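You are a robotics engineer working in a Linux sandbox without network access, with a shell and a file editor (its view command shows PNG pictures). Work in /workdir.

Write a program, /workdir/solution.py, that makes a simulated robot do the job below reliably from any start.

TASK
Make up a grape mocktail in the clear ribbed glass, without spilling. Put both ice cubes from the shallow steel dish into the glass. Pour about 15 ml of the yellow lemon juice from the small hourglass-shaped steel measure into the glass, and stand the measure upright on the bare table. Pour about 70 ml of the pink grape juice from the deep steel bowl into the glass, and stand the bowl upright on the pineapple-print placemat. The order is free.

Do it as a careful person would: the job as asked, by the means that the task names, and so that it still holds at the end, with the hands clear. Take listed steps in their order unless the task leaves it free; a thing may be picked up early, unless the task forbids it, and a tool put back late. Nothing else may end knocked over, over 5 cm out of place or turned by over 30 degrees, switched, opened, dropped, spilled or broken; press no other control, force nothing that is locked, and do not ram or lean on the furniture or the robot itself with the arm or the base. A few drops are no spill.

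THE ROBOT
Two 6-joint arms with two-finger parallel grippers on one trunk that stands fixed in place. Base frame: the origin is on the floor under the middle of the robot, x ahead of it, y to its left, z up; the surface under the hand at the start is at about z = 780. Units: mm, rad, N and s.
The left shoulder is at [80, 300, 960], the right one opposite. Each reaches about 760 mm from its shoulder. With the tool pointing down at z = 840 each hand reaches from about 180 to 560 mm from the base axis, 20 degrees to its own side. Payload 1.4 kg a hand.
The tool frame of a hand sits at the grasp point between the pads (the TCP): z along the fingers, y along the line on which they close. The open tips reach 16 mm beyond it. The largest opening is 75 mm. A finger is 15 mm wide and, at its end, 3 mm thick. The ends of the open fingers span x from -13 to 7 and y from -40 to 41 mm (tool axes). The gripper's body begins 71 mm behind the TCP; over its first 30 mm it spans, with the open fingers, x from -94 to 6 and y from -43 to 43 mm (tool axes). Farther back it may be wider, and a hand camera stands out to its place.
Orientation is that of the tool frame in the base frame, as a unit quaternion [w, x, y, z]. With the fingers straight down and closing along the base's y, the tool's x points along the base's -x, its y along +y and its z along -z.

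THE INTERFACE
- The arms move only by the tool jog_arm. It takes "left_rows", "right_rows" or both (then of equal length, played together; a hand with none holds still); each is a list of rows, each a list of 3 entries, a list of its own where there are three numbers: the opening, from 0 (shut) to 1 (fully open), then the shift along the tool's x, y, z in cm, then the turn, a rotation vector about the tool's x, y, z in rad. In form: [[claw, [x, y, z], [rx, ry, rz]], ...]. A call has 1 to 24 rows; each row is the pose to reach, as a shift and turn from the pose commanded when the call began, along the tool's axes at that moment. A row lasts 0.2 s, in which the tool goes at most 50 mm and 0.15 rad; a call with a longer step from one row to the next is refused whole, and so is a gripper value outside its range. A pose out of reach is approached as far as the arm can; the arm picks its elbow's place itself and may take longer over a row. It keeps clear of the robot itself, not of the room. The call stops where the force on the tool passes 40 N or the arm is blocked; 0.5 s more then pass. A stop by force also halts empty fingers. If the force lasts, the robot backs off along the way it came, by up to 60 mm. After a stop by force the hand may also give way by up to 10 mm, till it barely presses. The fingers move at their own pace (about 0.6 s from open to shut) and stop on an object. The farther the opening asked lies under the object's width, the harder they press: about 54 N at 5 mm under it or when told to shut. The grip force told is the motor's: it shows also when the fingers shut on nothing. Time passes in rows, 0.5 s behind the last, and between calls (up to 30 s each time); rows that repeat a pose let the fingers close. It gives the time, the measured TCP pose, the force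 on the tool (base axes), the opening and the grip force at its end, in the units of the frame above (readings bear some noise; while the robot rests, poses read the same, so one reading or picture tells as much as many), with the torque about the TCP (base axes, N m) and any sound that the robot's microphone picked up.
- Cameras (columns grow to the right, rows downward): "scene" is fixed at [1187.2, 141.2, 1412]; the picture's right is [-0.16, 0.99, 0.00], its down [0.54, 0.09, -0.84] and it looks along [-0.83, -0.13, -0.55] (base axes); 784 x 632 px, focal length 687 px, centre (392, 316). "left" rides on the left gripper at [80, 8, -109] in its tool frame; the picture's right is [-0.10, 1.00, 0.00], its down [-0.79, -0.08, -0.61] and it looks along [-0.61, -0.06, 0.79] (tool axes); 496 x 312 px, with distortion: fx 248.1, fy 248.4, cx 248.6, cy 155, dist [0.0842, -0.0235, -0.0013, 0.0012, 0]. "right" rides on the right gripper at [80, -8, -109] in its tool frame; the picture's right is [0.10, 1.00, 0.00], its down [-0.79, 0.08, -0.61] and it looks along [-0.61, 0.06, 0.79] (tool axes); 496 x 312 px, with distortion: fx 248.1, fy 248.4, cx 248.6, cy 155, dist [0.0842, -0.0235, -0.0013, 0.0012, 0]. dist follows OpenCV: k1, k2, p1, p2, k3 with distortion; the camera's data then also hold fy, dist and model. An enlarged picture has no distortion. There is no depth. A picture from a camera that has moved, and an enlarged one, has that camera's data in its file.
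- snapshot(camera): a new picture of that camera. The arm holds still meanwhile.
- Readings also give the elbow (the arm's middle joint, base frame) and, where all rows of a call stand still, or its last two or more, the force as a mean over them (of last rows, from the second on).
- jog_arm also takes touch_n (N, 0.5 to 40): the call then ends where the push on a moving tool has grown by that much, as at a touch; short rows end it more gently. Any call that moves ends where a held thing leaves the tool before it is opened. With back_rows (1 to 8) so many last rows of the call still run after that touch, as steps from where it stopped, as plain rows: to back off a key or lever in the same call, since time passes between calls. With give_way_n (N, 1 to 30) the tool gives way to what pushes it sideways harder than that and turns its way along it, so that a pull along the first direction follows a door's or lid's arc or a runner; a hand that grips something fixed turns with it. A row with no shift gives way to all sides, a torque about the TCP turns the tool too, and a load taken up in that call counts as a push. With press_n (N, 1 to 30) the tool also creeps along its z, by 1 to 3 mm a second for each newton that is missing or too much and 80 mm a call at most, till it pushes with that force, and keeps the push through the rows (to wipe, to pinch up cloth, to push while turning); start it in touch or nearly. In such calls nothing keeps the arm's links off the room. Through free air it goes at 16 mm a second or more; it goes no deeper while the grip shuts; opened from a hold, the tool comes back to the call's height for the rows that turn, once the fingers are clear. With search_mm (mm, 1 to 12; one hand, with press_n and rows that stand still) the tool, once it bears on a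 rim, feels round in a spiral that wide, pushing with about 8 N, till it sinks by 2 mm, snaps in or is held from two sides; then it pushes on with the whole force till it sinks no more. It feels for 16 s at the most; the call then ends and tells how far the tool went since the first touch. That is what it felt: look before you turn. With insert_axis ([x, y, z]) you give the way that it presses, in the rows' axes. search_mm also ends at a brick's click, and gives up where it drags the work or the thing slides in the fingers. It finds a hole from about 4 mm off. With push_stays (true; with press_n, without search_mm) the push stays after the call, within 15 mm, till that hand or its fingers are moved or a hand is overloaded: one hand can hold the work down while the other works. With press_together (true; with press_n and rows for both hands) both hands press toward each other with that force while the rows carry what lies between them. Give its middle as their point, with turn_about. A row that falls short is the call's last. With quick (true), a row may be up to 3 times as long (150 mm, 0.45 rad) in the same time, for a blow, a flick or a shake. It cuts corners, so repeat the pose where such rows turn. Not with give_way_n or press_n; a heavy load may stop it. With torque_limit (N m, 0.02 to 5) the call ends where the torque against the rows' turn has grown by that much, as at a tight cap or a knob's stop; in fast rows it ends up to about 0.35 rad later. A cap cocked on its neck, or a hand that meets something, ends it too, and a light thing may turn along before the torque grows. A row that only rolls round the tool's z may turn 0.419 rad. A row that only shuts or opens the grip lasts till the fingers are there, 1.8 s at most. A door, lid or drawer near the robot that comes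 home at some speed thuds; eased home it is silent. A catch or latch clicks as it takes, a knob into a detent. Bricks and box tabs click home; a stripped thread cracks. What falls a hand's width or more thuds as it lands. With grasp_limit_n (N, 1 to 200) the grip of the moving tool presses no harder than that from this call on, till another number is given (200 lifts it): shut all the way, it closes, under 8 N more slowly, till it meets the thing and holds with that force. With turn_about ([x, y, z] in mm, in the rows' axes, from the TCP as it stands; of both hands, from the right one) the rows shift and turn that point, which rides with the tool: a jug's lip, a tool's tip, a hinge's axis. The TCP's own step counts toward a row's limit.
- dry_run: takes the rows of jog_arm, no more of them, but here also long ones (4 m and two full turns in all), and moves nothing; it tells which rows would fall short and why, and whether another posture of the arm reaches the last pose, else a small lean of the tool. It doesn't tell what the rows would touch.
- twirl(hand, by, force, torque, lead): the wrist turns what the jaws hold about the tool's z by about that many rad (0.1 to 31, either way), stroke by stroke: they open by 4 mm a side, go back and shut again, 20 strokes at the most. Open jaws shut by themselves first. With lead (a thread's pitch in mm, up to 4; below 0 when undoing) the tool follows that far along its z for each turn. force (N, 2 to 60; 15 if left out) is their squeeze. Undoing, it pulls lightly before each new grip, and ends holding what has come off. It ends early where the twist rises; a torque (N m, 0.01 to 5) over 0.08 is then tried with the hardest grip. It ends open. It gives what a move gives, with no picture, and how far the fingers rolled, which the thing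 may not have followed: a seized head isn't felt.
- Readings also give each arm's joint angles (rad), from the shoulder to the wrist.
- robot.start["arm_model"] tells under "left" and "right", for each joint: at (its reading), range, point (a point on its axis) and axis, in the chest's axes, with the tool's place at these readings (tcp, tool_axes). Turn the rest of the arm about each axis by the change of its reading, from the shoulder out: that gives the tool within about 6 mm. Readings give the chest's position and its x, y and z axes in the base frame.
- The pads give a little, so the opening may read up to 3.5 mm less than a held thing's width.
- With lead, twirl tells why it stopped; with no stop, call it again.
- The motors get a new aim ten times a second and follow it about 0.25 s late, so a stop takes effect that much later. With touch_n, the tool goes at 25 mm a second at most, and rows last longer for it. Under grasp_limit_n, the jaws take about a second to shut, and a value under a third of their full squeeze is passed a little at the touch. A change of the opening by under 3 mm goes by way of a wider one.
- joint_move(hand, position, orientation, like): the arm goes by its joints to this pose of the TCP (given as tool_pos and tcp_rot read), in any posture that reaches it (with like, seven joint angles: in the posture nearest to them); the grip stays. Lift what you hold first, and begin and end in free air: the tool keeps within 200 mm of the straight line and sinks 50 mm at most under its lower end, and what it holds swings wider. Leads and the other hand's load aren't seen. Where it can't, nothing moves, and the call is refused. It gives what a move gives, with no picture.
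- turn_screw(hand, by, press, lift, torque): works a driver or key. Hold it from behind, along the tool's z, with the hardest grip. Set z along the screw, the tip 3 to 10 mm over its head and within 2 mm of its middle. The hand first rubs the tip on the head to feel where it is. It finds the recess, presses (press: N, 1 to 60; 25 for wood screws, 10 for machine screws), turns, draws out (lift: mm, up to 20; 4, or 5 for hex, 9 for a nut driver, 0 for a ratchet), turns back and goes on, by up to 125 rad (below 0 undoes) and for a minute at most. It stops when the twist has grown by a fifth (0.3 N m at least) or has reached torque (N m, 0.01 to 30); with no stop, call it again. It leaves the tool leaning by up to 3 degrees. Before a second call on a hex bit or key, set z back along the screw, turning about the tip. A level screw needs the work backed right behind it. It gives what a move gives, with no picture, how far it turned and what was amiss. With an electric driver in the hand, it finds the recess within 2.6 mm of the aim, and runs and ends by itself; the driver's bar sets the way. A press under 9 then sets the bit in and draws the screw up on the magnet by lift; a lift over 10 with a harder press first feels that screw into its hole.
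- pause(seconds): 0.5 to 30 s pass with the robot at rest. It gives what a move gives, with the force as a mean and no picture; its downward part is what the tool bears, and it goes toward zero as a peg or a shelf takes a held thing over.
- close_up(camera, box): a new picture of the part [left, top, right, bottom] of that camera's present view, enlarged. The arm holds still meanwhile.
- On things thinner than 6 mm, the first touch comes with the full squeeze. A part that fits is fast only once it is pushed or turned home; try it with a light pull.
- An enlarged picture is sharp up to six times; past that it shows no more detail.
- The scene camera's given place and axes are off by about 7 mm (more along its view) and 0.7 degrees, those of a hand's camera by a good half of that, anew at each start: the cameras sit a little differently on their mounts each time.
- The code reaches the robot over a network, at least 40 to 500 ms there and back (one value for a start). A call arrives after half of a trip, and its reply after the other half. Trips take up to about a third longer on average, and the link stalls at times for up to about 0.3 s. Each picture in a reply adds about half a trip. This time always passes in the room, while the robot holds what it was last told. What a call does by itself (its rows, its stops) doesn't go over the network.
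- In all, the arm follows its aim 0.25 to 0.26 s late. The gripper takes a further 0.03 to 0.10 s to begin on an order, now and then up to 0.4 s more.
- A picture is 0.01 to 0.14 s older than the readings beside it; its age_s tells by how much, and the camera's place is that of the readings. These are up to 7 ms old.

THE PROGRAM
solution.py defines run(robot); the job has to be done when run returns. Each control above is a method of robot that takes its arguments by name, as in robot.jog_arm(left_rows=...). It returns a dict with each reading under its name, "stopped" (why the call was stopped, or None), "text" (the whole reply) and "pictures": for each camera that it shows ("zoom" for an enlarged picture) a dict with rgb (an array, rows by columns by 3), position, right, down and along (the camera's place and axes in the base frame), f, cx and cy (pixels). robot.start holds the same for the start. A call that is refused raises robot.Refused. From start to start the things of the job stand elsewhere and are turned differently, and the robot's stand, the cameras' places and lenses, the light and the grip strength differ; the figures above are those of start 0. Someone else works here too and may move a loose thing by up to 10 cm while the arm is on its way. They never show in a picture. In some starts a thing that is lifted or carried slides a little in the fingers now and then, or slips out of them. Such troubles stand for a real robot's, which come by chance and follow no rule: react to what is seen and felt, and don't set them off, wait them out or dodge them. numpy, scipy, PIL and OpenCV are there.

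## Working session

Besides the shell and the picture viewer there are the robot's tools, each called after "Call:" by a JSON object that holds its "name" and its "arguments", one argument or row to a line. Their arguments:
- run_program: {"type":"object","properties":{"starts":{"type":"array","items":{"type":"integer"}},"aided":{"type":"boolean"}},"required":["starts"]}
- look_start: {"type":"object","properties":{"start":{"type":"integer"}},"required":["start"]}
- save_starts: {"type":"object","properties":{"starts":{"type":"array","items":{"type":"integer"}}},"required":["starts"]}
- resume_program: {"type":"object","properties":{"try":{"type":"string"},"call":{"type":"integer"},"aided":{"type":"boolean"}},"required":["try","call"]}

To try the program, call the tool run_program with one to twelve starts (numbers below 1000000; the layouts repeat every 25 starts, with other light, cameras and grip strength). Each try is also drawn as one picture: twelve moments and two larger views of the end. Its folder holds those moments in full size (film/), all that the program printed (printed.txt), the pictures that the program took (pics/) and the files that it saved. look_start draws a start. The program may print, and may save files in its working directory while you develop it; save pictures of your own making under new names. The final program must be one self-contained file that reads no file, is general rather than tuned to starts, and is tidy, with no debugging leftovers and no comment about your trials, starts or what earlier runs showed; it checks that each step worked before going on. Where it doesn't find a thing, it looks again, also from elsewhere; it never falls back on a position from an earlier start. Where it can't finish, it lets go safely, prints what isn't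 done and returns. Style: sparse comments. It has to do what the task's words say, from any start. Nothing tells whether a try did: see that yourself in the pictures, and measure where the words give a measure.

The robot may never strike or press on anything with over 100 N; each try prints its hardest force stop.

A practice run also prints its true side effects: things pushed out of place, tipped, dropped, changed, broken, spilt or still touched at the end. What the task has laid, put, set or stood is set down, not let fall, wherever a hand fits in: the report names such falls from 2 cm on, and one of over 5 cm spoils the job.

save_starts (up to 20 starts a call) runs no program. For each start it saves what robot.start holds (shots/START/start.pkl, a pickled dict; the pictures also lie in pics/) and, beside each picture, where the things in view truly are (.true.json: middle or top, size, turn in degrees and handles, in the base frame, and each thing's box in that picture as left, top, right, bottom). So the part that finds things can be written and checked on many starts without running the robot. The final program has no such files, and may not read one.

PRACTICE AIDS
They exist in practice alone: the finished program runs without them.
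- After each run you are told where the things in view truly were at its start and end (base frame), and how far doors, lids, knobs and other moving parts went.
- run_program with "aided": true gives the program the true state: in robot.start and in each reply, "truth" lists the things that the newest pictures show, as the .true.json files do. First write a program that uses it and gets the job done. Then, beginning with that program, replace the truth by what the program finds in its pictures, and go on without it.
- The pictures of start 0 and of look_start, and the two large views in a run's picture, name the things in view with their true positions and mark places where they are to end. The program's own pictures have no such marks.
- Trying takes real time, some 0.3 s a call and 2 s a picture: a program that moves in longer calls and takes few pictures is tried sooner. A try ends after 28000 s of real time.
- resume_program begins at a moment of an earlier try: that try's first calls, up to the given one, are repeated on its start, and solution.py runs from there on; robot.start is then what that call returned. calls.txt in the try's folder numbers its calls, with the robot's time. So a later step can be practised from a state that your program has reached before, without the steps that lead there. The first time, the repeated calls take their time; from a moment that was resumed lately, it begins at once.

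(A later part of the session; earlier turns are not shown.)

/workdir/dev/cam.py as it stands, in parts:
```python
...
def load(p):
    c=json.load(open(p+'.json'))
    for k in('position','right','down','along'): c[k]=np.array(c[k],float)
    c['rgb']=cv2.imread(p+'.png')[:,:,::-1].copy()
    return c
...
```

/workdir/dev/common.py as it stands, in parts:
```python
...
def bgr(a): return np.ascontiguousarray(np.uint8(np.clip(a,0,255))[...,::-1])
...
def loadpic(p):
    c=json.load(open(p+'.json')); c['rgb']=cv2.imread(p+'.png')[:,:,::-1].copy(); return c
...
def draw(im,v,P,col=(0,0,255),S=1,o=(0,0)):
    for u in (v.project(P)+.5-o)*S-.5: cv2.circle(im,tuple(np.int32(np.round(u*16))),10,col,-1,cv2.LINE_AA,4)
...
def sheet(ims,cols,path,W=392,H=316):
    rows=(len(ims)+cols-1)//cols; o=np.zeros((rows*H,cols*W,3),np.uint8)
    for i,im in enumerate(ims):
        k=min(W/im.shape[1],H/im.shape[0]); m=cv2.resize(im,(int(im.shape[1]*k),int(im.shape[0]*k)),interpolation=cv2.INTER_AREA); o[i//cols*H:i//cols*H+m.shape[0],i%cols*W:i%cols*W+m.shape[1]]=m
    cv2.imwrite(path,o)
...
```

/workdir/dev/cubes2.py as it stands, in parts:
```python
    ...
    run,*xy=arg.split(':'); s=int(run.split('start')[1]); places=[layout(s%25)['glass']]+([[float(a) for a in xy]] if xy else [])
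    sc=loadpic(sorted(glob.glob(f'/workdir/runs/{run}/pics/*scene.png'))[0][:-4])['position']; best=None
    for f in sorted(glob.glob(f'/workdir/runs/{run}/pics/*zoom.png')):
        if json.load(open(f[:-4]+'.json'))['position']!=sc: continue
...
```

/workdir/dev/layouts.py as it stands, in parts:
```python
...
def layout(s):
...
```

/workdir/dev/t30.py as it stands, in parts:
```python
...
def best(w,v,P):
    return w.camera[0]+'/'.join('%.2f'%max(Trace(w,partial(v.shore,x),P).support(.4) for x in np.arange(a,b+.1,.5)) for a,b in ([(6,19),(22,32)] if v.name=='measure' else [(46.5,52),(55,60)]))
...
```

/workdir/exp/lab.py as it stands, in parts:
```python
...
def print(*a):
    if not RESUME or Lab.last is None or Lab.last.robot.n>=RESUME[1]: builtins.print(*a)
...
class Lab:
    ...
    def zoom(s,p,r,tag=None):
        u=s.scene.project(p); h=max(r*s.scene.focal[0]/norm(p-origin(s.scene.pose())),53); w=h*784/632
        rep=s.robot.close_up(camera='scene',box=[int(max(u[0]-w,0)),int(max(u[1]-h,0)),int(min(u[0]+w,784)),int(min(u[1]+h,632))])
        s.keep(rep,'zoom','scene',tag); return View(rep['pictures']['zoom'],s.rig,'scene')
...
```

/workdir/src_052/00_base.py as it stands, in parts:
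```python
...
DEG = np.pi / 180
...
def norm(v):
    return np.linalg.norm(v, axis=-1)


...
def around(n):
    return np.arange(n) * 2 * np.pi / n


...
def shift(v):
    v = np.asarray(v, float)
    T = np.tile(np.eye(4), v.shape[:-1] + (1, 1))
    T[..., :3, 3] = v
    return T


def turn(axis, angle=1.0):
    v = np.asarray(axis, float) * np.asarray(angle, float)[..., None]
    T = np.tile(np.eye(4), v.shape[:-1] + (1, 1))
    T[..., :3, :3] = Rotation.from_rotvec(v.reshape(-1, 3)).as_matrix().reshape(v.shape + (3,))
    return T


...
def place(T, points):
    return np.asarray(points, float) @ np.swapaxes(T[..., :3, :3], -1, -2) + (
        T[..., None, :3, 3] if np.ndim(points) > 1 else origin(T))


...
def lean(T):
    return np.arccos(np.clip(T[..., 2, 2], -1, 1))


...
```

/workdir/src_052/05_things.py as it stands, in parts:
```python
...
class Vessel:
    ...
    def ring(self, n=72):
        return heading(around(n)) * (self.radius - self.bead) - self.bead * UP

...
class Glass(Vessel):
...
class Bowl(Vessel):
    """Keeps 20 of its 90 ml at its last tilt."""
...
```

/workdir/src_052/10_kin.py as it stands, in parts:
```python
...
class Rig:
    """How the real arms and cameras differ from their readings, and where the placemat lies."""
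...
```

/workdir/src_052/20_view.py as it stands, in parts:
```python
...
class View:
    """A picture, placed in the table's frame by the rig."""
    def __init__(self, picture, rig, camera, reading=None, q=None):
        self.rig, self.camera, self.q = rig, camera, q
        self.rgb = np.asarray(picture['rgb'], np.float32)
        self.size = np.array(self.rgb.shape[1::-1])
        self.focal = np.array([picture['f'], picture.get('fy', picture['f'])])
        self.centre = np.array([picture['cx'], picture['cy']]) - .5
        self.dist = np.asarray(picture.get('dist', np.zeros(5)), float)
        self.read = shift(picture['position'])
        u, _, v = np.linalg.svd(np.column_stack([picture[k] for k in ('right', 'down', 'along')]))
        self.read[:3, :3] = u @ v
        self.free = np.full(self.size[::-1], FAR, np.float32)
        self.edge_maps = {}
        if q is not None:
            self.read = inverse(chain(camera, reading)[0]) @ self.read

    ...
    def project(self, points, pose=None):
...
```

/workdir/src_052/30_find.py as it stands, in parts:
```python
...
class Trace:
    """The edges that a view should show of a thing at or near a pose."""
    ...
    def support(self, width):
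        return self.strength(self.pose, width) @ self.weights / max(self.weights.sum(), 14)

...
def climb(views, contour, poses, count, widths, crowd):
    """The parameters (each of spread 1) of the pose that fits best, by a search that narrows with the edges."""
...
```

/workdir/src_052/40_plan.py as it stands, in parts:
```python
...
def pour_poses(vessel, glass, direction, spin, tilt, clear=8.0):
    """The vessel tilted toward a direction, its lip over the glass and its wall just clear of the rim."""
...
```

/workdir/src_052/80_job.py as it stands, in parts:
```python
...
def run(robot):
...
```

View /workdir/view/c.png

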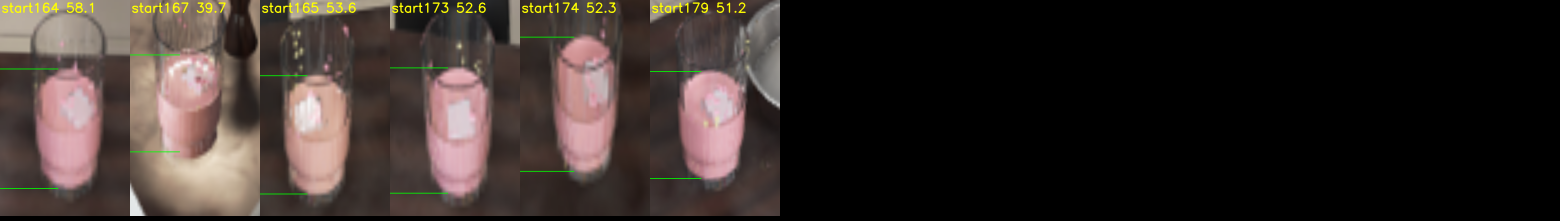

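View /workdir/view/a.png

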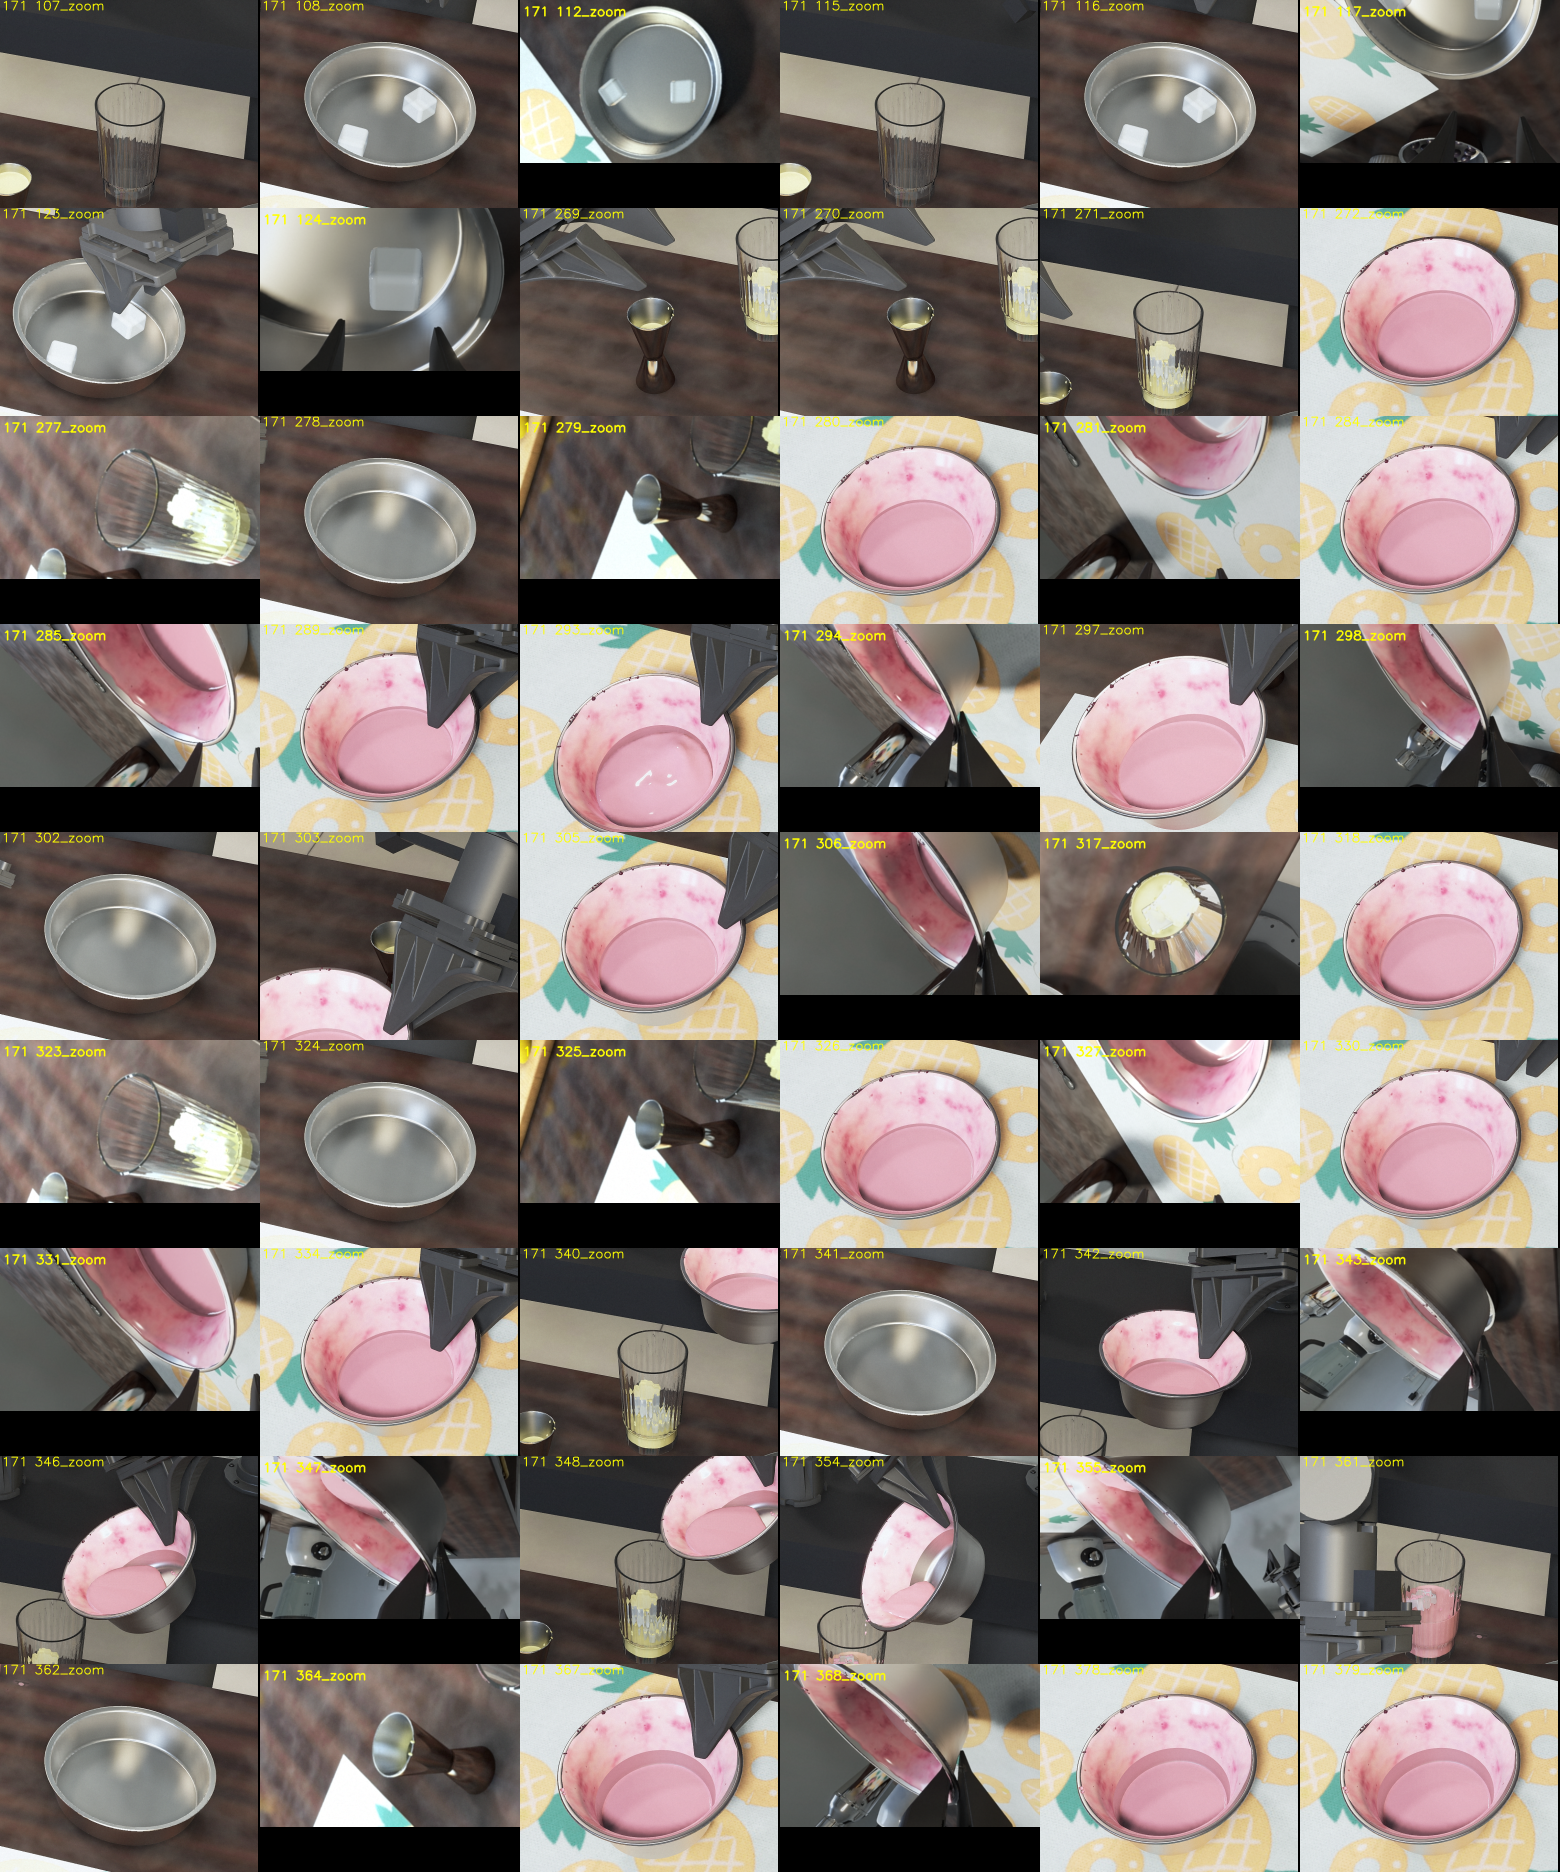

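```bash
cd /workdir/dev; grep -n "def climb" -A22 ../src/20_view.py; cat > tilt2.py <<'E'
"""final tilt of the bowl from the scene camera's close-up"""
from common import *
from multiprocessing import Pool
def one(run):
    s=int(run.split('start')[1]); g=Glass(); g.at=np.r_[layout(s%25)['glass'][:2],g.top]; b=Bowl()
    sc=loadpic(sorted(glob.glob(f'/workdir/runs/{run}/pics/*scene.png'))[0][:-4])['position']; best=(0,)
    for f in sorted(glob.glob(f'/workdir/runs/{run}/pics/*zoom.png'))[-18:-4]:
        if json.load(open(f[:-4]+'.json'))['position']!=sc: continue
        w=View(loadpic(f[:-4]),Rig(),'scene')
        P=pour_poses(b,g,around(24),np.zeros(24),np.full(24,56*DEG))
        off=[norm(w.project(place(p,b.ring())).mean(0)-w.size/2) for p in P]
        for i in np.argsort(off)[:5]:
            if off[i]>110: continue
            poses=lambda x:P[i]@shift(x[...,:3]*8)@turn(x[...,3:]@[X,Y]*5*DEG)
            Q=poses(climb([w],b.rim,poses,5,np.geomspace(5,.2,18),500)); c=Trace(w,b.rim,Q).support(.3)
            if c>best[0] and lean(Q)>42*DEG: best=(c,Q,w,f)
    if not best[0]: return run+' ?',None
    c,Q,w,f=best; im=bgr(w.rgb); draw(im,w,place(Q,b.ring(36))); cv2.putText(im,run[4:]+' %.1f'%(lean(Q)/DEG),(5,45),0,1.6,(0,255,255),3)
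    return f'{run} {f[-12:]} support {c:.2f} tilt {lean(Q)/DEG:.1f} -> {72+1.75*(lean(Q)/DEG-57.2):.0f} ml',im
out=Pool(4).map(one,sys.argv[1:])
print('\n'.join(o[0] for o in out)); sheet([o[1] for o in out if o[1] is not None],6,'/workdir/view/a.png',260,210)
E
time python tilt2.py $(ls ../runs | grep -E '^05[12]_')
```

```text
051_start150 289_zoom.png support 0.60 tilt 56.7 -> 71 ml
051_start154 278_zoom.png support 0.63 tilt 57.1 -> 72 ml
051_start161 282_zoom.png support 0.62 tilt 55.3 -> 69 ml
051_start169 276_zoom.png support 0.57 tilt 56.5 -> 71 ml
051_start172 269_zoom.png support 0.56 tilt 57.0 -> 72 ml
051_start241 273_zoom.png support 0.77 tilt 58.5 -> 74 ml
052_start162 293_zoom.png support 0.69 tilt 56.2 -> 70 ml
052_start164 288_zoom.png support 0.65 tilt 56.9 -> 71 ml
052_start165 282_zoom.png support 0.75 tilt 56.1 -> 70 ml
052_start167 289_zoom.png support 0.71 tilt 56.3 -> 70 ml
052_start170 277_zoom.png support 0.60 tilt 55.1 -> 68 ml
052_start171 354_zoom.png support 0.59 tilt 55.9 -> 70 ml
052_start173 287_zoom.png support 0.72 tilt 55.8 -> 70 ml
052_start174 272_zoom.png support 0.68 tilt 57.3 -> 72 ml
052_start175 266_zoom.png support 0.54 tilt 57.7 -> 73 ml
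052_start179 285_zoom.png support 0.55 tilt 55.8 -> 69 ml
052_start186 264_zoom.png support 0.69 tilt 56.2 -> 70 ml
052_start188 281_zoom.png support 0.75 tilt 71.4 -> 97 ml
real	0m37.884s
user	1m0.558s
sys	0m1.890s
```

View /workdir/view/a.png

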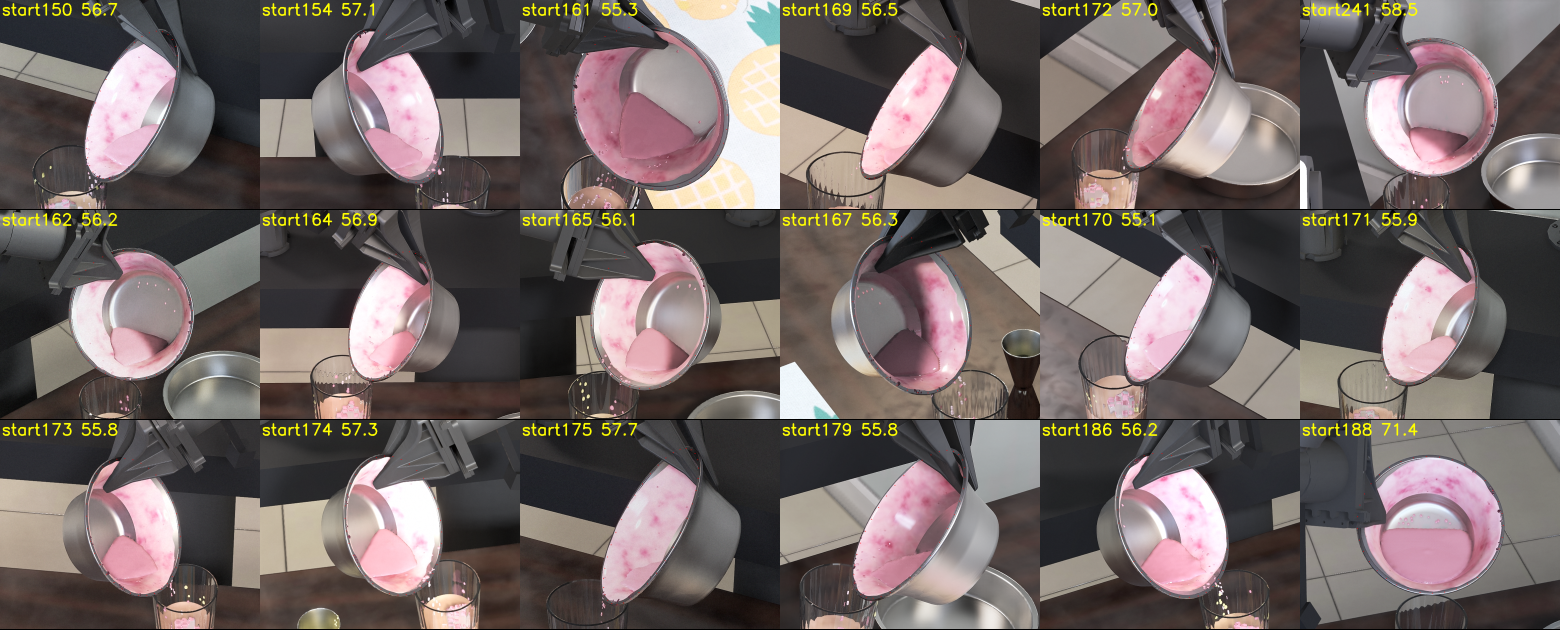

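```bash
cd /workdir && cmp solution.py dev/solution_052.py && echo same && wc -l solution.py && python -m py_compile solution.py && echo compiled && grep -nE "open\(|imwrite|pickle|np\.load|np\.save|truth|\.save\(" solution.py; grep -nE "^(import|from) " solution.py; grep -n "print(" solution.py; grep -nE "#" solution.py | head -80
```

```text
same
1892 solution.py
compiled
6:from contextlib import suppress
7:from functools import partial
9:import cv2
10:import numpy as np
11:from scipy.ndimage import maximum_filter
12:from scipy.optimize import least_squares
13:from scipy.spatial.transform import Rotation
551:def match_print(view, scene, pose, scale, half, reach, least):
576:def sight_print(view, scene):
582:        here, there = match_print(view, scene, pose, scale, half, reach, least)
1341:            sight = sight_print(self.overview[-1], scene)
1834:                    print(f'The {self.held.name} has slipped out of the fingers; juice may have been spilt.')
1877:        print(f'Nothing is done: {trouble}.')
1892:            print(f'Not done: {task} ({trouble}).')
32:# Geometry
110:# The vessels
230:# The arms. Joints: yaw, shoulder, elbow, wrist pitch, wrist swing, roll.
366:# Pictures
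612:# Finding things by their edges
735:    # Each camera may be placed a little wrongly, but the shape in its picture holds all the same.
809:# Clearance
860:                # Beside and behind the placemat stand other people's things.
884:# Planning
1030:# Moving
1151:# The robot as a whole
1299:            # With no placemat in sight, the arms just clear the view ahead for the next look.
1352:# Keeping track of things
1423:        # The working hand's own camera shares its errors, and a steep view doesn't depend on heights.
1518:# The job
1596:    # Ice
1676:    # Juices
1826:    # All together
1885:    # Further rounds see to it that each step still holds, and take up what is left.
```

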